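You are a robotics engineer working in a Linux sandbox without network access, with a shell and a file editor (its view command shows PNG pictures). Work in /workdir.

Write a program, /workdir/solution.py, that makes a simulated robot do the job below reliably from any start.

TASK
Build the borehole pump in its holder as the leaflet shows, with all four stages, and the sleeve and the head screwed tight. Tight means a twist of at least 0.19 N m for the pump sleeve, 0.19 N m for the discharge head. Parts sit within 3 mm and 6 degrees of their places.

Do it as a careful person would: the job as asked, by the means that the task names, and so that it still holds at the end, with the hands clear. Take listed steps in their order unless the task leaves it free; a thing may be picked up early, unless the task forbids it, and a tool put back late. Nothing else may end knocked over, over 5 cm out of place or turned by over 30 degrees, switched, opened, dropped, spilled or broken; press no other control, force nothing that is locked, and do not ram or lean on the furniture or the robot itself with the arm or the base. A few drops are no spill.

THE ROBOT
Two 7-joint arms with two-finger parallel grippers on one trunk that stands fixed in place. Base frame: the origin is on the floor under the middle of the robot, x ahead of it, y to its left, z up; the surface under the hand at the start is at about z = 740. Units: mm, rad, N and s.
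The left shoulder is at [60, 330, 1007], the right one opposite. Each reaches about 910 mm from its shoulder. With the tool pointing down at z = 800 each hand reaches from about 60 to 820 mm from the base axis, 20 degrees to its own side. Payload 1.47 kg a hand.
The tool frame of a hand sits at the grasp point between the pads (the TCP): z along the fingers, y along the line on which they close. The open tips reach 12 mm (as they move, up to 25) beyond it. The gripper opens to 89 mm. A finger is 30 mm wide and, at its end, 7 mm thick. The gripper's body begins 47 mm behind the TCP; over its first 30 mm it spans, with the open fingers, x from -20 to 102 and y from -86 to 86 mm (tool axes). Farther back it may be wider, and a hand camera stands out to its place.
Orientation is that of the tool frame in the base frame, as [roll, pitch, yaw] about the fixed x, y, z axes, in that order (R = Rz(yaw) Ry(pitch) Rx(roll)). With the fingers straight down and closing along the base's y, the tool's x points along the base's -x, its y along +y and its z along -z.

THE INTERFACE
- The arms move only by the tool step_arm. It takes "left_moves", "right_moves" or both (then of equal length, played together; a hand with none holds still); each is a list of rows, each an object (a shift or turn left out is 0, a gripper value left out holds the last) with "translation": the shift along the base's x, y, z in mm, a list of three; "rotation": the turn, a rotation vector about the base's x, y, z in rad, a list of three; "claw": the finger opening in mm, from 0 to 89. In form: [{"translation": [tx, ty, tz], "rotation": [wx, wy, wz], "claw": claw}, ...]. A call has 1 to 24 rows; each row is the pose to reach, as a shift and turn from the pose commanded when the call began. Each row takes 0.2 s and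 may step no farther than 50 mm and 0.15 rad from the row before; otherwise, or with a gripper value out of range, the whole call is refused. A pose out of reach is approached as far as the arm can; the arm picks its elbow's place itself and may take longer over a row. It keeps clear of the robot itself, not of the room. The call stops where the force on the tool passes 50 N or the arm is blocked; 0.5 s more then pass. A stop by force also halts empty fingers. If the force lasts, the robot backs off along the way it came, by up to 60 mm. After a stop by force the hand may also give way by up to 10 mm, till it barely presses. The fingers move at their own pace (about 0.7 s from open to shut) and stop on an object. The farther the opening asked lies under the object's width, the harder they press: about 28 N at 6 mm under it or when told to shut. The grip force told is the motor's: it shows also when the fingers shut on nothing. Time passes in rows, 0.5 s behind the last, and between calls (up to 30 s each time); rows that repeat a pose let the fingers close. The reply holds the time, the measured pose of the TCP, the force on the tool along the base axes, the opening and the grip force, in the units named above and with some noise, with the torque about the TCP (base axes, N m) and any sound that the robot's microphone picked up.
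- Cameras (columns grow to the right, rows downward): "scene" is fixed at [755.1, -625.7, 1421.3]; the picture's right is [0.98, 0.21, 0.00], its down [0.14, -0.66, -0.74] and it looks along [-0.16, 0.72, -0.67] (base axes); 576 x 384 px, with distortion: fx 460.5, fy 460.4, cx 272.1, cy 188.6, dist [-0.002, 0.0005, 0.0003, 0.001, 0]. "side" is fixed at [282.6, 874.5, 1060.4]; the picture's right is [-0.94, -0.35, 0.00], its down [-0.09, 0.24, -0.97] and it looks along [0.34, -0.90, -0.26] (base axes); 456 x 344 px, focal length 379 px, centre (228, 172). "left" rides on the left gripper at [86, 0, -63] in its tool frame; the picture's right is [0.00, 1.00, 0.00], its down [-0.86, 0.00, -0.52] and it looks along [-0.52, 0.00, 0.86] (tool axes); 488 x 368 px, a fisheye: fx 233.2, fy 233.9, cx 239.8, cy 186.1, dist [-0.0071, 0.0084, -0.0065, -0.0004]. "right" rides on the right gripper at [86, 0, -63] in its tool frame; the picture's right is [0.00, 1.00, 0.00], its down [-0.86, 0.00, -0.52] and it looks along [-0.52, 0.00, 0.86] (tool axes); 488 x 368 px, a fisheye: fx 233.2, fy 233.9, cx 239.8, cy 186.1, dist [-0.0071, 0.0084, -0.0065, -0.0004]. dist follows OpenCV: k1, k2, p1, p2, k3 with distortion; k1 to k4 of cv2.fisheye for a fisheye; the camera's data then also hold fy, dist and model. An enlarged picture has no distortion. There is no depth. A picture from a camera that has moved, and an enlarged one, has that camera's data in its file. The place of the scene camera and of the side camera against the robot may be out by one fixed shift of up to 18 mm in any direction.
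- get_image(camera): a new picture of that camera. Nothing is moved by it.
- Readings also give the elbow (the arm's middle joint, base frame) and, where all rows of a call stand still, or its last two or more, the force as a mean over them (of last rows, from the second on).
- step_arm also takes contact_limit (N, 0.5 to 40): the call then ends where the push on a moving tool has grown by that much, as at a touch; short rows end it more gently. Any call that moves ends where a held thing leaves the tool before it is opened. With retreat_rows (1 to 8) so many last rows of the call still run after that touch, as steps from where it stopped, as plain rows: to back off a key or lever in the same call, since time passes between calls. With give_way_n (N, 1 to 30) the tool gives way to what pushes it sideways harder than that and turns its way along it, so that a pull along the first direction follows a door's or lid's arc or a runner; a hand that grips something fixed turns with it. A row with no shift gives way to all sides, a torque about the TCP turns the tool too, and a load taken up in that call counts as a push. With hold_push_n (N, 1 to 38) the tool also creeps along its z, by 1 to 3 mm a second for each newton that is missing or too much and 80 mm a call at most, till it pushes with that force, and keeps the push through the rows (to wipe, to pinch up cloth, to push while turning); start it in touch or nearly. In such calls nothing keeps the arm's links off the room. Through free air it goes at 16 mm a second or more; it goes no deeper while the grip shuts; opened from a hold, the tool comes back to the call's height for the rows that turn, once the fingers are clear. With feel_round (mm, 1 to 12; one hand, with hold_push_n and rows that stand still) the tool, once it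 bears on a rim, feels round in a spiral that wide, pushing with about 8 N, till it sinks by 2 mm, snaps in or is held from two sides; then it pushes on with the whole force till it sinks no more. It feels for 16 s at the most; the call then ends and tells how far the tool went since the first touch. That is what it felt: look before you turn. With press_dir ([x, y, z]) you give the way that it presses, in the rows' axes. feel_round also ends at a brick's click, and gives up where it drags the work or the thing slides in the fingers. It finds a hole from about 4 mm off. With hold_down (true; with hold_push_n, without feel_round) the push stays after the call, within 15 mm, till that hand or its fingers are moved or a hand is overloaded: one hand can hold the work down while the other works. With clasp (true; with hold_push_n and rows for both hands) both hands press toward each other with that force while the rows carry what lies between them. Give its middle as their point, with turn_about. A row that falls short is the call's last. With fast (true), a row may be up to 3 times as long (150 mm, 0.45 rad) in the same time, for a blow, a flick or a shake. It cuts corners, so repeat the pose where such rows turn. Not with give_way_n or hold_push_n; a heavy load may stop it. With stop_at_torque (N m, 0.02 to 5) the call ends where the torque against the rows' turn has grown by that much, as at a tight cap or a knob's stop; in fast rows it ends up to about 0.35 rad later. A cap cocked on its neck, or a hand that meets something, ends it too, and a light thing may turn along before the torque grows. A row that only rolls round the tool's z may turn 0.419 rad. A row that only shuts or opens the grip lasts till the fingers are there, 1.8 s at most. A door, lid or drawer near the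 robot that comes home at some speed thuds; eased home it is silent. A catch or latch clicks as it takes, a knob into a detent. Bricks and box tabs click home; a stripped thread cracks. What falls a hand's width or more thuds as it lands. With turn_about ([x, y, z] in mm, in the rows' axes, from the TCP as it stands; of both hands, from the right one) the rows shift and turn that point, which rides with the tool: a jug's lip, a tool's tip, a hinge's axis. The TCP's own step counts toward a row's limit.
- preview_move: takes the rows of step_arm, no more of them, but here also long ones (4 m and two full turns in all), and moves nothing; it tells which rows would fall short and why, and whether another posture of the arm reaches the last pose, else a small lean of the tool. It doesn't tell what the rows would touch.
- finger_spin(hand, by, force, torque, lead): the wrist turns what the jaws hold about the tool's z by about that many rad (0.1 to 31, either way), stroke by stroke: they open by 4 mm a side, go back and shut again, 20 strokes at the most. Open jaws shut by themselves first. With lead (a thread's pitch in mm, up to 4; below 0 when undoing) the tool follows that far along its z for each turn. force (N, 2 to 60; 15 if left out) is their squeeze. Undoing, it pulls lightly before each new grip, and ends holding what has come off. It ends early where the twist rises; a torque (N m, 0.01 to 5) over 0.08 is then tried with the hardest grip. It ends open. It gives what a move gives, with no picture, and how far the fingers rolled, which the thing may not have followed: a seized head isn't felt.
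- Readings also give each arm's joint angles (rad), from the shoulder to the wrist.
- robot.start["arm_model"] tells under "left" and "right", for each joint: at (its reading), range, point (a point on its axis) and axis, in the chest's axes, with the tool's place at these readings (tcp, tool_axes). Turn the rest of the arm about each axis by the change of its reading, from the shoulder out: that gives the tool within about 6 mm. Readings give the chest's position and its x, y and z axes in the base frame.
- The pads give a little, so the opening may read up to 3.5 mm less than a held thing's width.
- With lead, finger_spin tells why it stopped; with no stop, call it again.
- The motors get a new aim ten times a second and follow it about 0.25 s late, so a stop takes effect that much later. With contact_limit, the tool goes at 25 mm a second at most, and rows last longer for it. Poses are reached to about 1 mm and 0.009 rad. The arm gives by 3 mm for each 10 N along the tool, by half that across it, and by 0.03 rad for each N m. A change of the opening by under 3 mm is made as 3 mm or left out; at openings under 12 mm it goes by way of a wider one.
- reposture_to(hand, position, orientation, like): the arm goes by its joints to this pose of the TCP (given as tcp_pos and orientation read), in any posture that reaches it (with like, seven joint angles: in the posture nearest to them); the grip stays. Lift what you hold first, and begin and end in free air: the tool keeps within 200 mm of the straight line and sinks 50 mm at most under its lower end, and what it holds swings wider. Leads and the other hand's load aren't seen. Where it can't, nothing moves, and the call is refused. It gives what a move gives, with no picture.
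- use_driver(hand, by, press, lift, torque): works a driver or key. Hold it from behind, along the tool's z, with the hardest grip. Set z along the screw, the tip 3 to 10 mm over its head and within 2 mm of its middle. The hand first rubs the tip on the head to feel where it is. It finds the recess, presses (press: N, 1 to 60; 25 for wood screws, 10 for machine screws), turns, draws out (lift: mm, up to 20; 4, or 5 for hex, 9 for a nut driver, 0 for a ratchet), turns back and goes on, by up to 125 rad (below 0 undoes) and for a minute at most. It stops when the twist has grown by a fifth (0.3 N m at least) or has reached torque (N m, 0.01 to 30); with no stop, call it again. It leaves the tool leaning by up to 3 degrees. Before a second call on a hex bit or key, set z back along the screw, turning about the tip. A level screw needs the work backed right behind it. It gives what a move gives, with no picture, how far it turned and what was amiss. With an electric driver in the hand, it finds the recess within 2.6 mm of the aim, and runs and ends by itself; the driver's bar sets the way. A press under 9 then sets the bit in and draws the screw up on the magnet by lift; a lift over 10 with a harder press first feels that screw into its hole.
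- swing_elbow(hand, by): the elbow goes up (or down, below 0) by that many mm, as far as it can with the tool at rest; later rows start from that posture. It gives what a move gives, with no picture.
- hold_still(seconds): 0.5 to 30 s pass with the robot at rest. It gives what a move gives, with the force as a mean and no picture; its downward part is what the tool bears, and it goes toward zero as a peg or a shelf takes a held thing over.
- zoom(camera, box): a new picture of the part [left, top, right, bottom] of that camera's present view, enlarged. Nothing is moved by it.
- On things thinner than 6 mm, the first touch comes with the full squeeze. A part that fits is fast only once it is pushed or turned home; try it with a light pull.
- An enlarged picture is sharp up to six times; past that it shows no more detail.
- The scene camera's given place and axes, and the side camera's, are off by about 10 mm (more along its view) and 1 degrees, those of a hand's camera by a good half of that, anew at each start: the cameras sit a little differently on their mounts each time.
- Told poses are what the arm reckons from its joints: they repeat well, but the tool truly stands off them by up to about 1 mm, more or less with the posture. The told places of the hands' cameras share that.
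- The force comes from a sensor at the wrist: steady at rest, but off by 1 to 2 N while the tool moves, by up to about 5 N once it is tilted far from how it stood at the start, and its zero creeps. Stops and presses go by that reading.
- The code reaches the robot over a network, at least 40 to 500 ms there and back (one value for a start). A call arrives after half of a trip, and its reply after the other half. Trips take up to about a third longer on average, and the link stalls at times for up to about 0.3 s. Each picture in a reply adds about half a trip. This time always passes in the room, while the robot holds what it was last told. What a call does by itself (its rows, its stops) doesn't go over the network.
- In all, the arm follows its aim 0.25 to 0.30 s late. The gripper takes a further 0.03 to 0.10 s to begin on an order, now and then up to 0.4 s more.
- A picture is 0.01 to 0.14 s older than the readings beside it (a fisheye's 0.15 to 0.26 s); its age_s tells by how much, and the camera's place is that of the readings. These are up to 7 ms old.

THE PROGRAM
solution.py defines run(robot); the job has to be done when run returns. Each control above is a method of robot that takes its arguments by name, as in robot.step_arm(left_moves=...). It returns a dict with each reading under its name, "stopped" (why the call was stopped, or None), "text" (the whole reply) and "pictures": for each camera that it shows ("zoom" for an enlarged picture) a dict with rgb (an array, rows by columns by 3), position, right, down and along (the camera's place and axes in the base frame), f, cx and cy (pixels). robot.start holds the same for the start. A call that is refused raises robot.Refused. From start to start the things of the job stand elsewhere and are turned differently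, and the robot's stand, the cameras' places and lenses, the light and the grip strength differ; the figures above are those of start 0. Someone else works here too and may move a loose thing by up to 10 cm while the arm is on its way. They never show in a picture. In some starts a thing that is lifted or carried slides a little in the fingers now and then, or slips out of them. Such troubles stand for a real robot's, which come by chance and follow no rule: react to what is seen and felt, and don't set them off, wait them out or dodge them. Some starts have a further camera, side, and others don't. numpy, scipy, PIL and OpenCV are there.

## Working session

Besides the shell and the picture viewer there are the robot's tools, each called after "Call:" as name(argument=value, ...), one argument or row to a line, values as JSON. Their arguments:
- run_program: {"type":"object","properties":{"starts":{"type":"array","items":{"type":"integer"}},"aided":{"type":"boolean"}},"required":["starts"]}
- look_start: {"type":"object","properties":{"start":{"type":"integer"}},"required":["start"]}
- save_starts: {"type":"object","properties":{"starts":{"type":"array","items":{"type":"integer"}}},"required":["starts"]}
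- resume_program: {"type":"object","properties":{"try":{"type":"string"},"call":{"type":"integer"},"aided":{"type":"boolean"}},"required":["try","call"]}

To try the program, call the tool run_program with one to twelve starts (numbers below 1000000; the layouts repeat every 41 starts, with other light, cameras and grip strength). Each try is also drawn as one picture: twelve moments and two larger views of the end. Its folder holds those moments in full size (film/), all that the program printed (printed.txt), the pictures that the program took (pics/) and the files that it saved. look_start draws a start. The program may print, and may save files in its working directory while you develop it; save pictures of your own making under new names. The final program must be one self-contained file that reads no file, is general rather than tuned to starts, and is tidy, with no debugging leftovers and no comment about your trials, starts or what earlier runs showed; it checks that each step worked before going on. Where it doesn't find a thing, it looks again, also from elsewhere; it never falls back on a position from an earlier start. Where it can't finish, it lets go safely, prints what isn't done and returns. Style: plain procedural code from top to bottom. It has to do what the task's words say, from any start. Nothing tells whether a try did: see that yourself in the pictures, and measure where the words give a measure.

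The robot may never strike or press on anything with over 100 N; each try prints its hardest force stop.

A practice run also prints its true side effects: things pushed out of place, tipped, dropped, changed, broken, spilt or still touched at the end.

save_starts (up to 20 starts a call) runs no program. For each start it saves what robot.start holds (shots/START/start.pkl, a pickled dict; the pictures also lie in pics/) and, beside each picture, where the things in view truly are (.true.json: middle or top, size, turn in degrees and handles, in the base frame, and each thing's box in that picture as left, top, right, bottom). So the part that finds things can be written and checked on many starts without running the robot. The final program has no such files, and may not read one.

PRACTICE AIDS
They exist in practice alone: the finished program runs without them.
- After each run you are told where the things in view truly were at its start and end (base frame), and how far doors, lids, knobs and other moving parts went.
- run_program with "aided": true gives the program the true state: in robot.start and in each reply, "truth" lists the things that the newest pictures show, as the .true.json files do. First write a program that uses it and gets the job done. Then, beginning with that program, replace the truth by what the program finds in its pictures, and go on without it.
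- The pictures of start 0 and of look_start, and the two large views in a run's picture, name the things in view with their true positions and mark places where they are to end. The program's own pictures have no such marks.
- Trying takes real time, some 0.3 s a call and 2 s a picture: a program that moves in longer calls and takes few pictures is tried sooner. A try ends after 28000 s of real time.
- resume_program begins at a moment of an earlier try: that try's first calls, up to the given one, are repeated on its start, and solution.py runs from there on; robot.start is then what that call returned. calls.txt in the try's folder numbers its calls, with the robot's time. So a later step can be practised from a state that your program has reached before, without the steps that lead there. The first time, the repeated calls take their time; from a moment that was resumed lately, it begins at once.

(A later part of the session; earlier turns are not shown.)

```bash
cd /workdir; sed -n 950,1537p solution.py
```

```text
def search(kind):
    """The parts of a kind; if none is known, the table is looked over anew."""
    if not any(part.kind == kind for part in S.parts):
        take_stock()
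    parts = [part for part in S.parts if part.kind == kind]
    if not parts:
        raise Trouble(f'the {kind} is not found')
    return parts


def find_anew(part):
    """Forgets where a part was thought to be, and looks round for it."""
    S.parts = [other for other in S.parts if other is not part]
    take_stock(middle_of(part))


def confirm(part, view):
    """Fits a part on the table to a close view; if it is not there, looks round for it."""
    points, tangents = edges_of(part, view)
    offsets = shifts(9, 0.6)
    matches = edge_match(view, points + offsets[:, None], tangents)
    middle, lying = middle_of(part), abs(part.rot[2, 2]) < 0.9

    def moved(numbers):
        rot = turn([0, 0, numbers[2] * lying])
        return rot, middle - rot @ middle + [*numbers[:2], 0]

    def sights(numbers):
        rot, shift = moved(numbers)
        return [(view, points @ rot.T + shift, tangents @ rot.T)]
    numbers = refine(sights, offsets[matches.argmax()], [1, 1, 0.03], (2.5, 1.5, 0.8, 0.5)[1 - lying:])
    if edge_match(*sights(numbers)[0]) < 0.38:
        find_anew(part)
        raise Trouble(f'the {part.kind} is no longer where it was')
    rot, shift = moved(numbers)
    part.place, part.rot = rot @ part.place + shift, rot @ part.rot


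def mark_scores(part, view, groups, yaws):
    """How well the part's marks lie on the picture's edges at each of these turns.

    Marks are lines (start, end) in groups; unless a group shows all round, its near lines count."""
    scores, shares = np.zeros(len(yaws)), np.linspace(0.1, 0.9, 10)[:, None, None]
    for (i, yaw), (group, all_round) in product(enumerate(yaws), groups):
        lines = np.array(group) @ (part.rot @ turn([0, 0, yaw])).T
        near = all_round | (lines.sum(1)[:, :2] @ (view['eye'] - part.place)[:2] > 0)
        starts, ways = lines[near, 0], lines[near, 1] - lines[near, 0]
        scores[i] += edge_match(view, part.place + starts + shares * ways, ways / 20).mean()
    return scores + np.roll(scores, 1) + np.roll(scores, -1)


def read_turn(body):
    """Looks at the body and turns its axes: x along the flats of its foot, toward a corner of its shaft."""
    shaft = [[5.77 * heading(k * np.pi / 3) + z * UP for z in (52, 122)] for k in range(6)]
    ribs = [[23.6 * heading((k + 0.5) * np.pi / 2 + side) + z * UP for z in (13, 30)]
            for k in range(4) for side in (-0.106, 0.106)]
    flats = [[(-18, y, 0), (18, y, 0)] for y in (-22, 22)]
    flats += [[(x, y, 0), (x, y, 8)] for x in (-18.1, 18.1) for y in (-22, 22)]
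    yaws, scores = np.arange(0, np.pi, 0.02), []
    for view in side_views(body.place + 45 * UP, (0.85, 0.6), 270, 80):
        confirm(body, view)
        scores.append(mark_scores(body, view, [(shaft, False), (ribs, False), (flats, False)], yaws))
    if not scores:
        raise Trouble('the body is out of reach')
    body.rot = body.rot @ turn([0, 0, yaws[sum(scores).argmax()]])


def bore_turn(impeller, view):
    """The impeller's axes: x toward a corner of its hexagon bore."""
    bore = [[6.1 * heading(angle) + 19 * UP for angle in np.array([k, k + 1]) * np.pi / 3] for k in range(6)]
    yaws = np.arange(0, np.pi / 3, 0.02)
    return impeller.rot @ turn([0, 0, yaws[mark_scores(impeller, view, [(bore, True)], yaws).argmax()]])


# ---------------------------------------------------------------- picking up and putting down

def carried():
    """The held part, where it is now."""
    tcp, rot = pose(S.held.hand)
    return thing(S.held.kind, tcp + rot @ S.held.place, rot @ S.held.rot)


def tool_for(place, rot):
    """The pose of the tool that brings the held part to this pose."""
    tool = rot @ S.held.rot.T
    return place - tool @ S.held.place, tool


def upright_grip(part, yaw, tilt, aside=0):
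    """The tool's pose for a part that stands; aside moves the part across the pads."""
    width, height, lowest = GRIP[part.kind]
    aside = aside - 15 * np.sin(tilt)
    height = max(height, lowest + 15 * abs(np.sin(tilt)) + aside * np.sin(tilt))
    rot = aim(yaw, tilt)
    return part.place + height * UP - rot @ [aside, 0, tip(width)], rot


def yaw_of(rot):
    """The yaw that aim() takes for these tool axes."""
    return np.arctan2(-rot[0, 1], rot[1, 1])


def plan_upright(parts, seat=None):
    """The cost, hand, part and pose of the easiest grip on one of these standing parts.

    With a seat, the way over the pump counts too: only a tilted hand gets the screen down past the
    shaft. Parts near the pump go first."""
    options = [(np.inf, None, parts[0], None)]
    liked, weight = (0.85, 6) if seat is not None and parts[0].kind == 'screen' else (0, 2.5)
    for (tilt, aside), part, hand in product(UPRIGHT_GRIPS, parts, HANDS):
        nearness = max(130 - np.linalg.norm(part.place - S.holder.place), 0)
        cost = weight * abs(tilt - liked) + abs(aside) / 4 - nearness / 30
        if cost > min(option[0] for option in options) or np.linalg.norm(part.place - shoulder(hand)) > 950:
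            continue
        yaws = yaw_of(part.rot) + np.arange(0, 6.28, np.pi / 3 if part.kind == 'body' else np.pi / 12)
        poses = [upright_grip(part, yaw, tilt, aside) for yaw in yaws]
        costs = effort(hand, *zip(*poses), GRIP[part.kind][0] + 14, [part])
        if seat is not None and np.isfinite(costs.min()):
            above = thing(part.kind, [*S.holder.place[:2], max(seat, stack_top() + 10)])
            there = posture(hand, *zip(*[upright_grip(above, yaw, tilt) for yaw in np.arange(12) * np.pi / 6]))[1]
            cost += min(2 * np.maximum(there, np.roll(there, 1)).min(), 4)
        options.append((cost + costs.min(), hand, part, poses[costs.argmin()]))
    return min(options, key=lambda option: option[0])


def close_on(hand, part, place):
    """Shuts the fingers on a part if the tool is at its place. Returns whether they hold it."""
    width = GRIP[part.kind][0]
    gripped = arrived(hand, place, 2.5) and fingers(hand, width - 8)
    if abs(gripped - width + 0.5) > 2.6:
        fingers(hand, width + 14)
        line(hand, pose(hand)[0] - 80 * pose(hand)[1][:, 2])
        find_anew(part)
        raise Trouble(f'the {part.kind} was not gripped')
    tcp, rot = pose(hand)
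    S.held = thing(part.kind, (part.place - tcp) @ rot, rot.T @ part.rot)
    S.held.hand, S.held.width = hand, gripped
    S.parts = [other for other in S.parts if other is not part]
    if not near_axis(part, 20):
        line(hand, tcp + 60 * UP)
    elif line(hand, tcp + max(60, stack_top() + 20 - part.place[2]) * UP, touch=8 if part.kind in HEAVY else 2.5):
        line(hand, tcp)
        S.loose = hand, let_go()
        draw_back(hand)
        raise Trouble(f'the {part.kind} is caught on the pump')


def take(hand, part, grip):
    """Looks at the part from near by, grips it and lifts it."""
    offset, axes = (grip[0] - part.place) @ part.rot, part.rot.T @ grip[1]
    travel(hand, grip[0] - 80 * grip[1][:, 2], grip[1], GRIP[part.kind][0] + 14)
    radius, size = corners(part.kind).max(0)
    confirm(part, look(hand, part.place + part.rot[:, 2] * size / 2, max(size / 2 + 20, radius + 45)))
    place, rot = part.place + part.rot @ offset, part.rot @ axes
    line(hand, place - 45 * rot[:, 2], rot)
    if not line(hand, place, rot, touch=8) and not arrived(hand, place, 1.5):
        line(hand, place, rot, touch=8)
    close_on(hand, part, place)


def sight_held(view, doubt):
    """Corrects the held part's place between the fingers from a view of it."""
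    tcp, tool = pose(S.held.hand)
    points, tangents = edges_of(carried(), view)
    points, tangents = (points - tcp) @ tool, tangents @ tool
    rays = points[:, None] + np.linspace(0.02, 0.8, 40)[:, None] * (CAMERA_PLACE - points[:, None])
    behind = ((np.abs(rays[..., 0]) < 16) & (rays[..., 2] < tip(S.held.width) + 1)
              & (np.abs(np.abs(rays[..., 1]) - S.held.width / 2 - 7) < 7.5)).any(1)
    shown = ~behind & (sample(view['free'], project(view, tcp + points @ tool.T)) > 0)
    points, tangents = points[shown], tangents[shown]

    def sights(numbers):
        rot = tool @ turn([0, numbers[3], 0])
        return [(view, points @ rot.T + tcp + tool @ numbers[:3], tangents @ rot.T)]
    offsets = np.array([(x, y, z) for x, z, _ in shifts(9, 1) for y in (-1, 0, 1)])
    slid = [(edge_match(view, sight[1] + (offsets @ tool.T)[:, None], sight[2]), pitch)
            for pitch in np.arange(-0.3, 0.31, 0.06) for sight in sights([0, 0, 0, pitch])]
    matches, pitch = max(slid, key=lambda found: found[0].max())
    free = refine(sights, [*offsets[matches.argmax()], pitch], [1, 1, 1, 0.05], (1.0, 0.6, 0.4))
    level = np.c_[np.linalg.svd(tool[2:])[2][1:].T]
    flat = refine(lambda numbers: sights([*(level @ numbers), 0]), [0, 0], [1, 1], (1.5, 0.8, 0.4))
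    flat = np.append(level @ flat, 0)
    scores = [edge_match(*sights(numbers)[0]) for numbers in (flat, free)]
    slid = doubt or np.linalg.norm((free - flat) * [1, 1, 1, 40]) > 4.5
    numbers = free if slid and scores[1] > scores[0] + 0.06 else flat
    if max(scores) < 0.4:
        raise Trouble(f'the {S.held.kind} sits askew in the fingers')
    rot = turn([0, numbers[3], 0])
    S.held.place, S.held.rot = rot @ S.held.place + numbers[:3], rot @ S.held.rot


def let_go():
    """Opens the fingers a little; returns the part as it was left."""
    hand, part, width = S.held.hand, carried(), S.held.width
    S.held = None
    fingers(hand, width + 11)
    return part


def draw_back(hand, way=80):
    tcp, rot = pose(hand)
    line(hand, tcp - way * rot[:, 2])


def put_down(rot, next_grip=None):
    """Sets the held part on a free place, leaning as these axes do, and opens the fingers round it.

    The place suits a further grip as well, if one is given in the part's axes."""
    hand, kind = S.held.hand, S.held.kind
    goals = [resting(kind, spot, turn([0, 0, yaw]) @ rot) for spot in free_spots() for yaw in np.arange(8) * np.pi / 4]
    costs = np.array([0.005 * i if room(skin(goal)).min() > 15 else np.inf for i, goal in enumerate(goals)])
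    for offset, axes in [tool_for(np.zeros(3), np.eye(3))] + [next_grip] * bool(next_grip):
        places = np.array([goal.place + goal.rot @ offset + 11 * UP for goal in goals])
        costs += effort(hand, places, [goal.rot @ axes for goal in goals], S.held.width + 14)
    if not np.isfinite(costs.min()):
        raise Trouble(f'there is no free place for the {kind}')
    goal = goals[costs.argmin()]
    travel(hand, *tool_for(goal.place + 60 * UP, goal.rot))
    line(hand, *tool_for(goal.place - 45 * UP, goal.rot), touch=5)
    S.parts.append(resting(kind, middle_of(let_go()), goal.rot))
    return S.parts[-1]


def set_aside(rot=np.eye(3)):
    """Leaves the held part on a free place, standing unless other axes are given."""
    hand = S.held.hand
    part = put_down(rot)
    draw_back(hand)
    return part


# ---------------------------------------------------------------- standing parts up

def label_end(sleeve, view):
    """Above 0 if the label is seen near the sleeve's top, below 0 if near its foot, else 0."""
    level = np.log(sample(view['rgb'], project(view, wall(sleeve, view))).mean(2) + 20)
    printed = np.abs(np.diff(level, axis=1)) > 0.15
    surplus = printed[:, -24:].mean() - printed[:, :24].mean()
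    return surplus * (abs(surplus) > 0.025)


def read_arrow(sleeve):
    """Looks round the sleeve for its label and turns the sleeve's axes the way of the arrow."""
    if abs(sleeve.rot[2, 2]) > 0.9:
        sides, slopes = np.arange(5) * 0.8 * np.pi, (0.9, 0.7)
    else:
        sides, slopes = np.arctan2(*sleeve.rot[1::-1, 2]) + np.array([1.57, -1.57]), (0.9, 0.7, 0.5, 0.25, 0)
    for side in sides:
        view = view_from(middle_of(sleeve), side + np.array([-0.4, 0, 0.4]), slopes, 280, 90)
        if view is None:
            continue
        confirm(sleeve, view)
        end = label_end(sleeve, view)
        if end < 0:
            vars(sleeve).update(vars(reversed_(sleeve)))
        if end:
            S.arrow_read = True
            return


def cross_grips(kind):
    """Grips across a part at any tilt against its axis, in the part's axes, the hand on its -x side."""
    width, grips = GRIP[kind][0], []
    lying = resting(kind, [0, 0], leaning(0, LYING[kind]))
    for side, tilt, band, aside, depth in product((0, np.pi), np.arange(16) * 0.2, BANDS[kind],
                                                  (-11, -6, 0, 6, 11), (3, 8, 14)):
        rot = turn([0, -tilt, 0]) @ aim(side)
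        place = band * UP - rot @ [aside, 0, tip(width) - depth]
        points = place + gripper(width + 2) @ rot.T
        stands = points[:, 2].min() > -6 and tilt < (1.45 if side else 0.85)
        lies = (lying.place + points @ lying.rot.T)[:, 2].min() > TABLE + 1 and abs(tilt - LYING[kind]) < 1.1
        if (stands or lies) and gap(thing(kind, [0, 0, 0]), points).min() > 0.3:
            cost = (abs(aside) + 14 - depth) / 12 + (max(tilt - 0.8, 0) if stands else 3)
            grips.append(SimpleNamespace(cost=cost, side=side, tilt=tilt, place=place, rot=rot, points=points,
                                         stands=stands, lies=lies))
    sides = {grip.side for grip in grips if grip.stands and grip.lies}
    return sorted([grip for grip in grips if grip.stands or grip.side in sides], key=lambda grip: grip.cost)


def plan_across(part, grips):
    """The cost, the hand, the grip and the part's axes that suit it, for the easiest of these grips."""
    options = {}
    for spin in range(30):
        axes = part.rot @ turn([0, 0, spin * np.pi / 15])
        for grip in grips:
            if axes[2] @ grip.rot[:, 2] < -0.4 and part.place[2] + (grip.points @ axes[2]).min() > TABLE + 1:
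                options.setdefault((spin, grip.side, grip.tilt), (grip, axes))
    options = list(options.values())
    if not options:
        return np.inf, None, grips[0], None
    rots = np.array([axes @ grip.rot for grip, axes in options])
    places = [part.place + axes @ grip.place for grip, axes in options]
    costs = [grip.cost for grip, _ in options] + 1.5 * np.abs(rots[:, 2, 1]) + 2 * (1 + rots[:, 2, 2])
    costs = np.array([effort(hand, places, rots, GRIP[part.kind][0] + 14, [part]) + costs for hand in HANDS])
    hand, best = np.unravel_index(costs.argmin(), costs.shape)
    return costs.min(), HANDS[hand], *options[best]


def stand_up(part):
    """Stands up a part that lies, leans or is upside down. Returns False if no grip is to be had on it.

    Where the first grip does not allow it, the part is laid down and the loosened fingers pivot round it."""
    grips = cross_grips(part.kind)
    cost, hand, grip, axes = plan_across(part, grips)
    if not np.isfinite(cost):
        return False
    part.rot = axes
    take(hand, part, (part.place + axes @ grip.place, axes @ grip.rot))
    if not grip.stands:
        grip = min([other for other in grips if other.stands and other.lies and other.side == grip.side],
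                   key=lambda other: other.cost + abs(other.tilt - LYING[part.kind] / 2))
        part = put_down(leaning(0, LYING[part.kind]), (grip.place, grip.rot))
        place = part.place + part.rot @ grip.place
        line(hand, place, part.rot @ grip.rot, touch=8)
        close_on(hand, part, place)
    part = set_aside()
    if part.kind != 'sleeve':
        find_anew(part)
    return True


# ---------------------------------------------------------------- building

def stack_top():
    return max([TABLE + 16] + [part.place[2] + corners(part.kind)[:, 1].max() for part in S.stack])


def near_axis(part, within):
    """Whether a part's foot is this near the pump's axis."""
    return np.linalg.norm((part.place - S.holder.place)[:2]) < within


def shift_in(view, points, tangents, step):
    """The level shift that lays these edges best on the picture, and how well they match there."""
    offsets = shifts(4, step)
    start = offsets[edge_match(view, points + offsets[:, None], tangents).argmax()]
    shift = refine(lambda numbers: [(view, points + [*numbers, 0], tangents)], start[:2], [1, 1],
                   (1.6 * step, 1.2 * step))
    return shift, edge_match(view, points + [*shift, 0], tangents)


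def sight_axis(hand, view):
    """Where this hand has to bring the next part. The shaft's tip tells that best while it is in sight."""
    tips, built = S.tips[hand], [part.kind for part in S.stack]
    if 'body' in built and 'seat' not in built:
        shift, match = shift_in(view, S.holder.place + ring(2, SHAFT_TIP), np.cross(UP, ring(1, 0)), 0.25)
        if match < 0.2:
            raise Trouble('the shaft is not seen')
        if match > 0.8:
            tips.append(S.holder.place[:2] + shift)
        if tips:
            return tips[-1]
    top = [part for part in [S.holder] + S.stack if part.kind not in ('screen', 'sleeve')][-1]
    shift, match = shift_in(view, *edges_of(top, view), 0.5)
    if match < 0.4:
        raise Trouble(f'the {top.kind} is not seen in its place')
    seen = top.place[:2] + shift
    return (seen + np.mean(tips, 0)) / 2 if tips and top.kind == 'poppet' else seen


def easiest_turn(seat, height, turns):
    """Which of these turns of the held part the arm brings over the pump and down with most ease."""
    poses = [tool_for(S.holder.place * [1, 1, 0] + z * UP, rot) for rot in turns
             for z in (height, max(seat, height - 110))]
    costs = posture(S.held.hand, *zip(*poses))[1]
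    costs[[room(tcp + gripper(60) @ tool.T, [S.holder] + S.stack).min() < 5 for tcp, tool in poses]] = np.inf
    costs = costs.reshape(-1, 2).max(1)
    costs = costs + [0.1 * abs((yaw_of(tool) - bearing(S.held.hand, S.holder.place)) % (2 * np.pi) - np.pi)
                     for _, tool in poses[::2]]
    return turns[costs.argmin()] if costs.min() < 1.6 else None


def insert(seat):
    """Lowers the held part onto its seat, or down the shaft as far as the palm allows.

    Returns False if the arm cannot get there with this grip."""
    hand, kind = S.held.hand, S.held.kind
    period = {'body': np.pi, 'impeller': np.pi / 3}.get(kind, np.pi / 12)
    turns = [S.holder.rot @ turn([0, 0, np.pi / 2 + yaw]) for yaw in np.arange(0, 6.28, period)]
    height = max(stack_top(), TABLE + SHAFT_TIP) + 10
    for attempt in range(4):
        rot = easiest_turn(seat, height, turns)
        if rot is None:
            return False
        beside = S.holder.place + 70 * heading(yaw_of(tool_for(S.holder.place, rot)[1]))
        beside[2] = height
        if attempt == 0:
            travel(hand, *tool_for(beside, rot))
        else:
            line(hand, *tool_for(beside, rot))
        top = np.array([*S.holder.place[:2], min(seat, stack_top())])
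        view = look(hand, (beside + 10 * UP + top) / 2, 100)
        sight_held(view, attempt > 0)
        if kind == 'impeller':
            S.held.rot = pose(hand)[1].T @ bore_turn(carried(), view)
            rot = min(turns, key=lambda option: np.abs(option - carried().rot).sum())
        axis = sight_axis(hand, view)
        tcp, tool = tool_for(np.append(axis, stack_top() + 10), rot)
        if kind == 'body':
            line(hand, *tool_for(np.append(axis, height), rot))
        line(hand, tcp, tool)
        if np.abs(pose(hand)[0] - tcp)[:2].max() > 0.55:
            line(hand, tcp, tool)
        goal = tool_for(np.append(axis, seat), rot)[0]
        if S.stack:
            behind = (goal - np.append(axis, TABLE + SHAFT_TIP)) @ tool[:, 2]
            goal[2] += max(behind - PALM, 0) / -tool[2, 2]
        line(hand, goal + 0.5 * UP, tool, touch=6)
        short = pose(hand)[0][2] - goal[2]
        if short < SLACK.get(kind, 3):
            return True
        line(hand, tcp, tool)
    raise Trouble(f'the {kind} does not go onto its seat')


def height_on_pump(hand, kind, seat):
    """How far over its seat a part is seen on the pump; None if it is not seen there."""
    part = thing(kind, [*S.holder.place[:2], seat])
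    top = part.place + UP * min(corners(kind)[:, 1].max(), 46 if kind == 'body' else 999)
    place = viewpoint(top, pose(hand)[1], 0.5, 180)
    place[2] = max(place[2], stack_top() + 35, top[2] + 50)
    park(OTHER[hand])
    line(hand, place, claw=70)
    view = look(hand, top + 15 * UP, 70)
    points, tangents = edges_of(part, view)
    heights, offsets = np.arange(-3, 100.0), shifts(2.25, 0.75)
    matches = edge_match(view, points + (heights[:, None, None] * UP + offsets)[:, :, None], tangents).max(1)
    if matches[heights <= 3].max() > max(0.42, matches.max() - 0.1):
        return 0
    return heights[matches.argmax()] if matches.max() > 0.5 else None


def seated(kind, seat):
    """Finds out where the part went that last left the fingers. Returns True if it is on its seat."""
    (hand, part), S.loose = S.loose, None
    if part.kind == kind and near_axis(part, 40):
        height = height_on_pump(hand, kind, seat)
        found = thing(kind, [*S.holder.place[:2], seat + (15 if height is None else height)])
        if height is None:
            found = study(kind, middle_of(found), found.place[2] - TABLE)
        if found and near_axis(found, 15) and found.place[2] > seat - 3:
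            if upright(found) and found.place[2] < seat + 3 and near_axis(found, 3):
                return True
            S.parts.append(found)
            move_away(found)
            return False
    take_stock(part.place)
    return False


def screw_tight(kind, seat):
    """Screws down the part that rests on its thread. One that binds early or does not catch is lifted off."""
    hand = nearer_hand(S.holder.place)
    part = thing(kind, [*np.mean(S.tips[hand] or [S.holder.place[:2]], 0), seat + THREAD[kind]])
    S.loose = hand, part
    place, rot = upright_grip(part, bearing(hand, part.place) + np.pi, 0)
    travel(hand, place + 45 * UP, rot, GRIP[kind][0] + 11)
    line(hand, place, rot, touch=10)
    if not arrived(hand, place, 4):
        raise Trouble(f'the fingers do not get round the {kind}')
    S.loose, turned = None, 0
    for _ in range(3):
        reply = call('finger_spin', hand=hand, by=14, force=20, torque=2 * TIGHT, lead=PITCH)
        turned += abs(reply['fingers rolled'])
        if 'rose to the torque' in str(reply['stopped']):
            if turned > 12:
                draw_back(hand, 45)
                return
            call('finger_spin', hand=hand, by=-turned - 2, force=40, lead=-PITCH)
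            break
    part.place[:2] = pose(hand)[0][:2]
    close_on(hand, part, pose(hand)[0])
    raise Trouble(f'the {kind} does not come tight')


def move_away(part):
    """Moves a loose part to where it has room. Returns False if no grip is to be had on it."""
    if part.kind == 'sleeve' and not S.arrow_read:
        read_arrow(part)
    if not upright(part):
        return stand_up(part)
    cost, hand, _, grip = plan_upright([part])
    if np.isfinite(cost):
        take(hand, part, grip)
        set_aside()
    return np.isfinite(cost)


def make_room(part):
    """Moves the nearest neighbour that can be gripped away from a part."""
    others = [other for other in S.parts if other is not part and gap(other, skin(part)).min() < 60]
    if not any(move_away(other) for other in sorted(others, key=lambda other: gap(other, skin(part)).min())):
        raise Trouble(f'there is no way to grip the {part.kind}')


def clear_holder():
    """Moves late parts away from the holder, where the growing pump would bar the way to them."""
    for part in list(S.parts):
        if part.kind in LATE and near_axis(part, 78) and upright(part):
            move_away(part)


def bring(kind, seat):
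    """Takes a part of this kind onto its seat and lets go of it there."""
    for _ in range(6):
        parts = sorted(search(kind), key=upright, reverse=True)
        if kind == 'sleeve' and not S.arrow_read:
            read_arrow(parts[0])
        if not upright(parts[0]):
            if not stand_up(parts[0]):
                make_room(parts[0])
            continue
        if kind == 'sleeve' and not S.arrow_read:
            raise Trouble('the arrow on the sleeve is not seen')
        if kind == 'body':
            read_turn(parts[0])
        cost, hand, part, grip = plan_upright(list(filter(upright, parts)), seat)
        if not np.isfinite(cost):
            make_room(part)
            continue
        take(hand, part, grip)
        if insert(seat):
            S.loose = hand, let_go()
            draw_back(hand, 60)
            return
        set_aside()
    raise Trouble(f'the {kind} cannot be brought over the pump')


def free_hand():
    """Puts down what a hand still holds, upright if the grip allows it."""
    if S.held:
        find_anew(set_aside(np.eye(3) if carried().rot[2, 2] > 0.9 else carried().rot))


def build_in(kind, seat):
    """Does one step of the leaflet, and starts it again where something goes wrong."""
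    for _ in range(6):
        try:
            free_hand()
            if not S.loose:
                if not S.stack:
                    clear_holder()
                bring(kind, seat + THREAD.get(kind, 0))
            if not seated(kind, seat + THREAD.get(kind, 0)):
                continue
            if kind in THREAD:
                screw_tight(kind, seat)
                if height_on_pump(nearer_hand(S.holder.place), kind, seat) != 0:
                    break
            S.stack.append(thing(kind, [*S.holder.place[:2], seat]))
            return
        except (Trouble, S.robot.Refused) as trouble:
            print(f'Trying again: {trouble}.')
    raise Trouble(f'the {kind} could not be built in')


def begin(robot):
    """Sets up what is known at the start."""
    S.robot, S.now = robot, robot.start
    S.arms, S.lens = robot.start['arm_model'], robot.start['pictures']
    S.chest = np.array(robot.start['chest position'])
    S.mount = {hand: np.zeros(6) for hand in HANDS}  # how each camera sits off its told pose
    S.tips = {hand: [] for hand in HANDS}  # where each hand has seen the shaft's tip
    S.barred = {hand: [] for hand in HANDS}  # wrist places that an arm did not reach
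    S.holder = S.leaflet = None
    S.parts, S.stack = [], []  # the parts on the table, and those built in
    S.held = None  # the part in a hand, in that tool's axes
    S.loose = None  # a hand and the part that left it and has not been seen since
    S.arrow_read = False


def run(robot):
    begin(robot)
    try:
        get_bearings()
        for kind, seat in STEPS:
            build_in(kind, TABLE + seat)
        print('The pump is built, with the sleeve and the head screwed tight.')
    except (Trouble, robot.Refused) as trouble:
        print(f'Stopped: {trouble}. Not done:', ', '.join(kind for kind, _ in STEPS[len(S.stack):]))
    for clear_up in (free_hand, lambda: park('left'), lambda: park('right')):
        try:
            clear_up()
        except (Trouble, robot.Refused) as trouble:
            print(f'While clearing up: {trouble}.')
```

Call:
run_program(
  starts=[100000,100001,100002,100003,100004,100005,100006,100007,100008,100009],
  aided=false,
)

```text
start 100000: the program ran to its end; ended at 863 s after 469 calls; force stops 0; side effects: none; picture: runs/054_start100000/film.png
truly, at the start (base frame, mm): inlet body middle [673.0, -130.0, 813.0], turned -121.0 degrees; inlet screen middle [391.0, 56.0, 752.0], turned 75.0 degrees; stage impeller middle [571.0, 363.0, 749.0], turned -116.0 degrees; stage diffuser middle [556.0, 257.0, 750.0], turned 145.0 degrees; stage impeller middle [469.0, 280.0, 749.0], turned 83.0 degrees; stage diffuser middle [490.0, -133.0, 750.0], turned 31.0 degrees; stage impeller middle [703.0, 363.0, 749.0], turned 179.0 degrees; stage diffuser middle [662.0, 9.0, 750.0], turned 151.0 degrees; stage impeller middle [713.0, 154.0, 749.0], turned 1.0 degrees; stage diffuser middle [574.0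, -183.0, 750.0], turned 3.0 degrees; bearing spider middle [504.0, 172.0, 748.0], turned -1.0 degrees; flanged shaft bush middle [456.0, 12.0, 752.0], turned 87.0 degrees; valve seat middle [463.0, -254.0, 749.0], turned 104.0 degrees; valve poppet middle [779.0, -185.0, 754.0], turned -132.0 degrees; pump sleeve middle [564.0, -333.0, 769.0], turned 157.0 degrees; discharge head middle [780.0, -81.0, 762.0], turned 124.0 degrees
truly, at the end (base frame, mm): inlet body middle [570.0, 79.0, 821.0], turned -92.0 degrees; inlet screen middle [570.0, 79.0, 770.0], turned -86.0 degrees; stage impeller middle [570.0, 80.0, 823.0], turned -31.0 degrees; stage diffuser middle [570.0, 80.0, 864.0], turned -139.0 degrees; stage impeller middle [570.0, 80.0, 863.0], turned 90.0 degrees; stage diffuser middle [570.0, 79.0, 824.0], turned 149.0 degrees; stage impeller middle [570.0, 80.0, 843.0], turned -91.0 degrees; stage diffuser middle [570.0, 80.0, 804.0], turned 164.0 degrees; stage impeller middle [570.0, 79.0, 803.0], turned 89.0 degrees; stage diffuser middle [570.0, 79.0, 844.0], turned 121.0 degrees; bearing spider middle [570.0, 80.0, 882.0], turned -17.0 degrees; flanged shaft bush middle [570.0, 79.0, 886.0], turned -173.0 degrees; valve seat middle [570.0, 79.0, 899.0], turned 45.0 degrees; valve poppet middle [570.0, 79.0, 915.0], turned -63.0 degrees; pump sleeve middle [570.0, 79.0, 850.0], turned -31.0 degrees; discharge head middle [570.0, 79.0, 932.0], turned 151.0 degrees
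The pump is built, with the sleeve and the head screwed tight.

start 100001: the program ran to its end; ended at 988 s after 484 calls; force stops 0; side effects: none; picture: runs/054_start100001/film.png
truly, at the start (base frame, mm): inlet body middle [675.0, 74.0, 813.0], turned 171.0 degrees; inlet screen middle [508.0, 302.0, 752.0], turned 139.0 degrees; stage impeller middle [497.0, 101.0, 749.0], turned -107.0 degrees; stage diffuser middle [550.0, -82.0, 750.0], turned -15.0 degrees; stage impeller middle [720.0, 206.0, 749.0], turned 99.0 degrees; stage diffuser middle [511.0, -198.0, 750.0], turned 109.0 degrees; stage impeller middle [467.0, -77.0, 749.0], turned -142.0 degrees; stage diffuser middle [447.0, -324.0, 750.0], turned 28.0 degrees; stage impeller middle [635.0, 199.0, 749.0], turned 90.0 degrees; stage diffuser middle [705.0, -332.0, 750.0], turned -125.0 degrees; bearing spider middle [454.0, 392.0, 748.0], turned -147.0 degrees; flanged shaft bush middle [460.0, 193.0, 752.0], turned 67.0 degrees; valve seat middle [307.0, -78.0, 749.0], turned 152.0 degrees; valve poppet middle [540.0, 168.0, 754.0], turned 51.0 degrees; pump sleeve middle [662.0, -62.0, 769.0], turned 17.0 degrees; discharge head middle [710.0, -206.0, 762.0], turned 118.0 degrees
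truly, at the end (base frame, mm): inlet body middle [570.0, 30.0, 821.0], turned 88.0 degrees; inlet screen middle [570.0, 30.0, 770.0], turned -85.0 degrees; stage impeller middle [570.0, 30.0, 803.0], turned -152.0 degrees; stage diffuser middle [570.0, 31.0, 804.0], turned 59.0 degrees; stage impeller middle [570.0, 30.0, 843.0], turned -153.0 degrees; stage diffuser middle [571.0, 30.0, 844.0], turned -150.0 degrees; stage impeller middle [570.0, 30.0, 863.0], turned -33.0 degrees; stage diffuser middle [570.0, 30.0, 864.0], turned 99.0 degrees; stage impeller middle [570.0, 30.0, 823.0], turned 149.0 degrees; stage diffuser middle [569.0, 30.0, 824.0], turned -9.0 degrees; bearing spider middle [570.0, 30.0, 882.0], turned -136.0 degrees; flanged shaft bush middle [570.0, 30.0, 886.0], turned 156.0 degrees; valve seat middle [570.0, 30.0, 899.0], turned -179.0 degrees; valve poppet middle [571.0, 29.0, 915.0], turned 140.0 degrees; pump sleeve middle [570.0, 30.0, 850.0], turned -31.0 degrees; discharge head middle [570.0, 30.0, 932.0], turned -125.0 degrees
The pump is built, with the sleeve and the head screwed tight.

start 100002: the program ran to its end; ended at 901 s after 493 calls; force stops 0; side effects: none; picture: runs/054_start100002/film.png
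truly, at the start (base frame, mm): inlet body middle [498.0, 360.0, 813.0], turned 167.0 degrees; inlet screen middle [643.0, 252.0, 752.0], turned 135.0 degrees; stage impeller middle [524.0, 251.0, 749.0], turned -144.0 degrees; stage diffuser middle [498.0, 92.0, 750.0], turned 159.0 degrees; stage impeller middle [576.0, 367.0, 749.0], turned -98.0 degrees; stage diffuser middle [711.0, -137.0, 750.0], turned 145.0 degrees; stage impeller middle [282.0, 317.0, 749.0], turned -149.0 degrees; stage diffuser middle [471.0, -207.0, 750.0], turned -16.0 degrees; stage impeller middle [416.0, 91.0, 749.0], turned 100.0 degrees; stage diffuser middle [534.0, -129.0, 750.0], turned 18.0 degrees; bearing spider middle [721.0, 344.0, 748.0], turned 87.0 degrees; flanged shaft bush middle [683.0, 542.0, 752.0], turned 142.0 degrees; valve seat middle [579.0, -238.0, 749.0], turned -95.0 degrees; valve poppet middle [530.0, -45.0, 754.0], turned -80.0 degrees; pump sleeve middle [656.0, 23.0, 769.0], turned -27.0 degrees; discharge head middle [774.0, -38.0, 762.0], turned 167.0 degrees
truly, at the end (base frame, mm): inlet body middle [570.0, 130.0, 821.0], turned 88.0 degrees; inlet screen middle [571.0, 130.0, 770.0], turned 93.0 degrees; stage impeller middle [570.0, 130.0, 803.0], turned -28.0 degrees; stage diffuser middle [570.0, 130.0, 804.0], turned 141.0 degrees; stage impeller middle [570.0, 130.0, 823.0], turned -29.0 degrees; stage diffuser middle [570.0, 131.0, 844.0], turned -111.0 degrees; stage impeller middle [570.0, 130.0, 863.0], turned -94.0 degrees; stage diffuser middle [570.0, 131.0, 864.0], turned -65.0 degrees; stage impeller middle [570.0, 130.0, 843.0], turned -150.0 degrees; stage diffuser middle [569.0, 130.0, 824.0], turned 135.0 degrees; bearing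 spider middle [570.0, 130.0, 882.0], turned 161.0 degrees; flanged shaft bush middle [570.0, 130.0, 886.0], turned -175.0 degrees; valve seat middle [570.0, 130.0, 899.0], turned 7.0 degrees; valve poppet middle [569.0, 130.0, 915.0], turned 54.0 degrees; pump sleeve middle [570.0, 130.0, 850.0], turned -16.0 degrees; discharge head middle [570.0, 130.0, 932.0], turned 167.0 degrees
Trying again: the bush slipped out of the fingers.
The pump is built, with the sleeve and the head screwed tight.

start 100003: the program ran to its end; ended at 970 s after 554 calls; force stops 0; side effects: none; picture: runs/054_start100003/film.png
truly, at the start (base frame, mm): inlet body middle [714.0, 321.0, 813.0], turned -107.0 degrees; inlet screen middle [766.0, 477.0, 752.0], turned 84.0 degrees; stage impeller middle [491.0, 75.0, 749.0], turned 27.0 degrees; stage diffuser middle [670.0, -186.0, 750.0], turned -20.0 degrees; stage impeller middle [790.0, 224.0, 749.0], turned -118.0 degrees; stage diffuser middle [587.0, 65.0, 750.0], turned -102.0 degrees; stage impeller middle [560.0, 147.0, 749.0], turned 11.0 degrees; stage diffuser middle [650.0, -316.0, 750.0], turned -3.0 degrees; stage impeller middle [609.0, 446.0, 749.0], turned 123.0 degrees; stage diffuser middle [733.0, -343.0, 750.0], turned -87.0 degrees; bearing spider middle [517.0, 283.0, 748.0], turned 81.0 degrees; flanged shaft bush middle [681.0, 162.0, 752.0], turned -136.0 degrees; valve seat middle [509.0, -221.0, 749.0], turned 101.0 degrees; valve poppet middle [780.0, -201.0, 754.0], turned -171.0 degrees; pump sleeve middle [857.0, -86.0, 769.0], turned -6.0 degrees; discharge head middle [787.0, 91.0, 762.0], turned 110.0 degrees
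truly, at the end (base frame, mm): inlet body middle [670.0, 80.0, 821.0], turned -89.0 degrees; inlet screen middle [670.0, 81.0, 770.0], turned -166.0 degrees; stage impeller middle [671.0, 81.0, 843.0], turned 151.0 degrees; stage diffuser middle [671.0, 81.0, 864.0], turned 66.0 degrees; stage impeller middle [671.0, 81.0, 863.0], turned -90.0 degrees; stage diffuser middle [671.0, 81.0, 804.0], turned -106.0 degrees; stage impeller middle [670.0, 81.0, 803.0], turned 91.0 degrees; stage diffuser middle [671.0, 81.0, 824.0], turned 102.0 degrees; stage impeller middle [671.0, 81.0, 823.0], turned -149.0 degrees; stage diffuser middle [671.0, 81.0, 844.0], turned 30.0 degrees; bearing spider middle [671.0, 81.0, 882.0], turned 152.0 degrees; flanged shaft bush middle [671.0, 80.0, 886.0], turned 23.0 degrees; valve seat middle [671.0, 81.0, 899.0], turned -172.0 degrees; valve poppet middle [671.0, 81.0, 915.0], turned -99.0 degrees; pump sleeve middle [670.0, 80.0, 850.0], turned -3.0 degrees; discharge head middle [670.0, 80.0, 932.0], turned -157.0 degrees
Trying again: the impeller was not gripped.
The pump is built, with the sleeve and the head screwed tight.

start 100004: the program ran to its end; ended at 869 s after 461 calls; force stops 0; side effects: none; picture: runs/054_start100004/film.png
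truly, at the start (base frame, mm): inlet body middle [668.0, 62.0, 813.0], turned -139.0 degrees; inlet screen middle [502.0, 511.0, 752.0], turned 36.0 degrees; stage impeller middle [729.0, 185.0, 749.0], turned 95.0 degrees; stage diffuser middle [829.0, -43.0, 750.0], turned -157.0 degrees; stage impeller middle [696.0, 314.0, 749.0], turned 91.0 degrees; stage diffuser middle [760.0, 69.0, 750.0], turned 180.0 degrees; stage impeller middle [498.0, 253.0, 749.0], turned 18.0 degrees; stage diffuser middle [496.0, 7.0, 750.0], turned -119.0 degrees; stage impeller middle [646.0, 453.0, 749.0], turned 87.0 degrees; stage diffuser middle [466.0, 173.0, 750.0], turned 174.0 degrees; bearing spider middle [492.0, 375.0, 748.0], turned 120.0 degrees; flanged shaft bush middle [577.0, 290.0, 752.0], turned 177.0 degrees; valve seat middle [410.0, -71.0, 749.0], turned 64.0 degrees; valve poppet middle [639.0, -28.0, 754.0], turned -116.0 degrees; pump sleeve middle [678.0, -172.0, 769.0], turned 85.0 degrees; discharge head middle [518.0, -217.0, 762.0], turned -7.0 degrees
truly, at the end (base frame, mm): inlet body middle [570.0, 130.0, 821.0], turned -91.0 degrees; inlet screen middle [571.0, 130.0, 770.0], turned 159.0 degrees; stage impeller middle [570.0, 130.0, 863.0], turned -151.0 degrees; stage diffuser middle [569.0, 130.0, 864.0], turned -128.0 degrees; stage impeller middle [570.0, 130.0, 843.0], turned -150.0 degrees; stage diffuser middle [570.0, 129.0, 844.0], turned 179.0 degrees; stage impeller middle [570.0, 130.0, 823.0], turned 89.0 degrees; stage diffuser middle [570.0, 130.0, 824.0], turned 1.0 degrees; stage impeller middle [570.0, 130.0, 803.0], turned 149.0 degrees; stage diffuser middle [570.0, 130.0, 804.0], turned -86.0 degrees; bearing spider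 middle [569.0, 130.0, 882.0], turned -164.0 degrees; flanged shaft bush middle [570.0, 130.0, 886.0], turned -80.0 degrees; valve seat middle [570.0, 130.0, 899.0], turned -160.0 degrees; valve poppet middle [570.0, 130.0, 915.0], turned -13.0 degrees; pump sleeve middle [570.0, 130.0, 850.0], turned -92.0 degrees; discharge head middle [570.0, 130.0, 932.0], turned 95.0 degrees
The pump is built, with the sleeve and the head screwed tight.

start 100005: the program ran to its end; ended at 998 s after 466 calls; force stops 0; side effects: none; picture: runs/054_start100005/film.png
truly, at the start (base frame, mm): inlet body middle [467.0, 274.0, 813.0], turned 158.0 degrees; inlet screen middle [419.0, 171.0, 752.0], turned 151.0 degrees; stage impeller middle [644.0, 352.0, 749.0], turned -152.0 degrees; stage diffuser middle [464.0, -137.0, 750.0], turned 63.0 degrees; stage impeller middle [520.0, 461.0, 749.0], turned -80.0 degrees; stage diffuser middle [500.0, -43.0, 750.0], turned 46.0 degrees; stage impeller middle [367.0, 82.0, 749.0], turned 163.0 degrees; stage diffuser middle [456.0, -247.0, 750.0], turned -143.0 degrees; stage impeller middle [652.0, 126.0, 749.0], turned 64.0 degrees; stage diffuser middle [542.0, -198.0, 750.0], turned -98.0 degrees; bearing spider middle [612.0, 249.0, 748.0], turned 117.0 degrees; flanged shaft bush middle [543.0, 286.0, 752.0], turned -10.0 degrees; valve seat middle [628.0, -272.0, 749.0], turned 91.0 degrees; valve poppet middle [405.0, -57.0, 754.0], turned -18.0 degrees; pump sleeve middle [663.0, 14.0, 769.0], turned 124.0 degrees; discharge head middle [791.0, -85.0, 762.0], turned 140.0 degrees
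truly, at the end (base frame, mm): inlet body middle [570.0, 79.0, 821.0], turned 92.0 degrees; inlet screen middle [570.0, 79.0, 770.0], turned -11.0 degrees; stage impeller middle [570.0, 79.0, 843.0], turned -88.0 degrees; stage diffuser middle [570.0, 80.0, 824.0], turned -172.0 degrees; stage impeller middle [570.0, 79.0, 823.0], turned -31.0 degrees; stage diffuser middle [570.0, 79.0, 844.0], turned 152.0 degrees; stage impeller middle [570.0, 79.0, 863.0], turned -89.0 degrees; stage diffuser middle [570.0, 79.0, 864.0], turned 157.0 degrees; stage impeller middle [570.0, 79.0, 803.0], turned 32.0 degrees; stage diffuser middle [571.0, 79.0, 804.0], turned 22.0 degrees; bearing spider middle [570.0, 79.0, 882.0], turned -166.0 degrees; flanged shaft bush middle [570.0, 79.0, 886.0], turned 64.0 degrees; valve seat middle [570.0, 79.0, 899.0], turned -133.0 degrees; valve poppet middle [569.0, 80.0, 915.0], turned 104.0 degrees; pump sleeve middle [570.0, 79.0, 850.0], turned -16.0 degrees; discharge head middle [570.0, 79.0, 932.0], turned -159.0 degrees
The pump is built, with the sleeve and the head screwed tight.

start 100006: the program ran to its end; ended at 1040 s after 526 calls; force stops 0; side effects: none; picture: runs/054_start100006/film.png
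truly, at the start (base frame, mm): inlet body middle [595.0, 365.0, 813.0], turned 167.0 degrees; inlet screen middle [552.0, 86.0, 752.0], turned 63.0 degrees; stage impeller middle [489.0, -6.0, 749.0], turned 40.0 degrees; stage diffuser middle [733.0, -50.0, 750.0], turned 179.0 degrees; stage impeller middle [611.0, 254.0, 749.0], turned 91.0 degrees; stage diffuser middle [645.0, -146.0, 750.0], turned 178.0 degrees; stage impeller middle [384.0, 173.0, 749.0], turned -30.0 degrees; stage diffuser middle [686.0, 109.0, 750.0], turned -58.0 degrees; stage impeller middle [474.0, 178.0, 749.0], turned -27.0 degrees; stage diffuser middle [802.0, -200.0, 750.0], turned 132.0 degrees; bearing spider middle [469.0, 330.0, 748.0], turned -139.0 degrees; flanged shaft bush middle [394.0, 43.0, 752.0], turned 123.0 degrees; valve seat middle [726.0, -371.0, 749.0], turned 169.0 degrees; valve poppet middle [465.0, -393.0, 754.0], turned -82.0 degrees; pump sleeve middle [487.0, -236.0, 769.0], turned -84.0 degrees; discharge head middle [626.0, -241.0, 762.0], turned 76.0 degrees
truly, at the end (base frame, mm): inlet body middle [570.0, -21.0, 821.0], turned 91.0 degrees; inlet screen middle [570.0, -20.0, 770.0], turned -144.0 degrees; stage impeller middle [570.0, -21.0, 803.0], turned 30.0 degrees; stage diffuser middle [570.0, -21.0, 844.0], turned -132.0 degrees; stage impeller middle [570.0, -21.0, 823.0], turned 148.0 degrees; stage diffuser middle [570.0, -20.0, 824.0], turned -86.0 degrees; stage impeller middle [570.0, -21.0, 863.0], turned 147.0 degrees; stage diffuser middle [570.0, -21.0, 804.0], turned 33.0 degrees; stage impeller middle [570.0, -21.0, 843.0], turned 88.0 degrees; stage diffuser middle [571.0, -21.0, 864.0], turned 162.0 degrees; bearing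 spider middle [571.0, -21.0, 882.0], turned -91.0 degrees; flanged shaft bush middle [570.0, -21.0, 886.0], turned -161.0 degrees; valve seat middle [571.0, -21.0, 899.0], turned -59.0 degrees; valve poppet middle [571.0, -20.0, 915.0], turned 51.0 degrees; pump sleeve middle [570.0, -21.0, 850.0], turned 21.0 degrees; discharge head middle [570.0, -21.0, 932.0], turned -167.0 degrees
Trying again: the impeller slipped out of the fingers.
The pump is built, with the sleeve and the head screwed tight.

start 100007: the program ran to its end; ended at 847 s after 464 calls; force stops 0; side effects: none; picture: runs/054_start100007/film.png
truly, at the start (base frame, mm): inlet body middle [529.0, 144.0, 813.0], turned 98.0 degrees; inlet screen middle [651.0, 55.0, 752.0], turned -171.0 degrees; stage impeller middle [464.0, -88.0, 749.0], turned 118.0 degrees; stage diffuser middle [729.0, 29.0, 750.0], turned 171.0 degrees; stage impeller middle [497.0, 55.0, 749.0], turned 59.0 degrees; stage diffuser middle [413.0, -284.0, 750.0], turned 31.0 degrees; stage impeller middle [709.0, 314.0, 749.0], turned 123.0 degrees; stage diffuser middle [847.0, -160.0, 750.0], turned -71.0 degrees; stage impeller middle [588.0, 281.0, 749.0], turned -121.0 degrees; stage diffuser middle [586.0, -316.0, 750.0], turned 172.0 degrees; bearing spider middle [731.0, 167.0, 748.0], turned -27.0 degrees; flanged shaft bush middle [481.0, 285.0, 752.0], turned 78.0 degrees; valve seat middle [703.0, -295.0, 749.0], turned -91.0 degrees; valve poppet middle [445.0, -213.0, 754.0], turned -71.0 degrees; pump sleeve middle [561.0, -190.0, 769.0], turned -175.0 degrees; discharge head middle [700.0, -95.0, 762.0], turned -137.0 degrees
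truly, at the end (base frame, mm): inlet body middle [570.0, -21.0, 821.0], turned 89.0 degrees; inlet screen middle [570.0, -21.0, 770.0], turned -171.0 degrees; stage impeller middle [570.0, -21.0, 823.0], turned -151.0 degrees; stage diffuser middle [570.0, -21.0, 844.0], turned -143.0 degrees; stage impeller middle [570.0, -21.0, 803.0], turned 29.0 degrees; stage diffuser middle [570.0, -21.0, 824.0], turned -42.0 degrees; stage impeller middle [570.0, -21.0, 863.0], turned 148.0 degrees; stage diffuser middle [570.0, -20.0, 864.0], turned -86.0 degrees; stage impeller middle [570.0, -21.0, 843.0], turned -30.0 degrees; stage diffuser middle [571.0, -21.0, 804.0], turned -70.0 degrees; bearing spider middle [570.0, -20.0, 882.0], turned 47.0 degrees; flanged shaft bush middle [570.0, -21.0, 886.0], turned 152.0 degrees; valve seat middle [570.0, -20.0, 899.0], turned 31.0 degrees; valve poppet middle [571.0, -20.0, 915.0], turned 33.0 degrees; pump sleeve middle [570.0, -21.0, 850.0], turned 29.0 degrees; discharge head middle [570.0, -21.0, 932.0], turned -34.0 degrees
The pump is built, with the sleeve and the head screwed tight.

start 100008: the program ran to its end; ended at 1042 s after 466 calls; force stops 0; side effects: none; picture: runs/054_start100008/film.png
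truly, at the start (base frame, mm): inlet body middle [668.0, 186.0, 813.0], turned 99.0 degrees; inlet screen middle [540.0, 311.0, 752.0], turned -167.0 degrees; stage impeller middle [464.0, 408.0, 749.0], turned -35.0 degrees; stage diffuser middle [400.0, -67.0, 750.0], turned -147.0 degrees; stage impeller middle [521.0, 221.0, 749.0], turned -174.0 degrees; stage diffuser middle [384.0, 46.0, 750.0], turned 86.0 degrees; stage impeller middle [472.0, 150.0, 749.0], turned 78.0 degrees; stage diffuser middle [627.0, -108.0, 750.0], turned -150.0 degrees; stage impeller middle [299.0, 247.0, 749.0], turned -37.0 degrees; stage diffuser middle [784.0, -168.0, 750.0], turned -130.0 degrees; bearing spider middle [603.0, 418.0, 748.0], turned 31.0 degrees; flanged shaft bush middle [683.0, 391.0, 752.0], turned -175.0 degrees; valve seat middle [354.0, -176.0, 749.0], turned 60.0 degrees; valve poppet middle [614.0, -264.0, 754.0], turned 15.0 degrees; pump sleeve middle [813.0, -35.0, 769.0], turned -97.0 degrees; discharge head middle [598.0, -16.0, 762.0], turned -44.0 degrees
truly, at the end (base frame, mm): inlet body middle [570.0, 79.0, 821.0], turned 89.0 degrees; inlet screen middle [570.0, 79.0, 770.0], turned 177.0 degrees; stage impeller middle [570.0, 79.0, 843.0], turned 29.0 degrees; stage diffuser middle [570.0, 79.0, 824.0], turned -30.0 degrees; stage impeller middle [570.0, 79.0, 823.0], turned -91.0 degrees; stage diffuser middle [570.0, 79.0, 844.0], turned -172.0 degrees; stage impeller middle [570.0, 79.0, 803.0], turned 149.0 degrees; stage diffuser middle [570.0, 79.0, 804.0], turned -26.0 degrees; stage impeller middle [570.0, 79.0, 863.0], turned -32.0 degrees; stage diffuser middle [570.0, 80.0, 864.0], turned -57.0 degrees; bearing spider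 middle [570.0, 79.0, 882.0], turned 89.0 degrees; flanged shaft bush middle [570.0, 79.0, 886.0], turned -116.0 degrees; valve seat middle [569.0, 79.0, 899.0], turned -18.0 degrees; valve poppet middle [569.0, 79.0, 915.0], turned 149.0 degrees; pump sleeve middle [570.0, 79.0, 850.0], turned -31.0 degrees; discharge head middle [570.0, 79.0, 932.0], turned 74.0 degrees
The pump is built, with the sleeve and the head screwed tight.

start 100009: the program ran to its end; ended at 1659 s after 738 calls; force stops 0; side effects: none; picture: runs/054_start100009/film.png
truly, at the start (base frame, mm): inlet body middle [690.0, -84.0, 813.0], turned -26.0 degrees; inlet screen middle [423.0, 318.0, 752.0], turned -78.0 degrees; stage impeller middle [664.0, 51.0, 749.0], turned 10.0 degrees; stage diffuser middle [397.0, 72.0, 750.0], turned 82.0 degrees; stage impeller middle [609.0, 275.0, 749.0], turned -127.0 degrees; stage diffuser middle [537.0, -214.0, 750.0], turned -131.0 degrees; stage impeller middle [553.0, 127.0, 749.0], turned -168.0 degrees; stage diffuser middle [652.0, -297.0, 750.0], turned 101.0 degrees; stage impeller middle [681.0, 426.0, 749.0], turned 143.0 degrees; stage diffuser middle [807.0, -134.0, 750.0], turned -136.0 degrees; bearing spider middle [521.0, 267.0, 748.0], turned 163.0 degrees; flanged shaft bush middle [374.0, 200.0, 752.0], turned -20.0 degrees; valve seat middle [386.0, -115.0, 749.0], turned -74.0 degrees; valve poppet middle [611.0, -129.0, 754.0], turned 167.0 degrees; pump sleeve middle [453.0, -400.0, 769.0], turned -136.0 degrees; discharge head middle [777.0, -298.0, 762.0], turned -154.0 degrees
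truly, at the end (base frame, mm): inlet body middle [570.0, 29.0, 821.0], turned 89.0 degrees; inlet screen middle [570.0, 29.0, 770.0], turned -95.0 degrees; stage impeller middle [570.0, 29.0, 803.0], turned -31.0 degrees; stage diffuser middle [570.0, 29.0, 864.0], turned -121.0 degrees; stage impeller middle [570.0, 29.0, 863.0], turned -31.0 degrees; stage diffuser middle [569.0, 29.0, 824.0], turned -28.0 degrees; stage impeller middle [570.0, 29.0, 823.0], turned 149.0 degrees; stage diffuser middle [570.0, 29.0, 804.0], turned -142.0 degrees; stage impeller middle [570.0, 29.0, 843.0], turned 147.0 degrees; stage diffuser middle [570.0, 29.0, 844.0], turned -168.0 degrees; bearing spider middle [570.0, 29.0, 882.0], turned -125.0 degrees; flanged shaft bush middle [570.0, 29.0, 886.0], turned -136.0 degrees; valve seat middle [570.0, 29.0, 899.0], turned 43.0 degrees; valve poppet middle [569.0, 29.0, 915.0], turned -87.0 degrees; pump sleeve middle [570.0, 29.0, 850.0], turned -51.0 degrees; discharge head middle [570.0, 29.0, 932.0], turned -67.0 degrees
Trying again: the diffuser slipped out of the fingers.
Trying again: the sleeve slipped out of the fingers.
Trying again: the sleeve is not found.
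The pump is built, with the sleeve and the head screwed tight.
```

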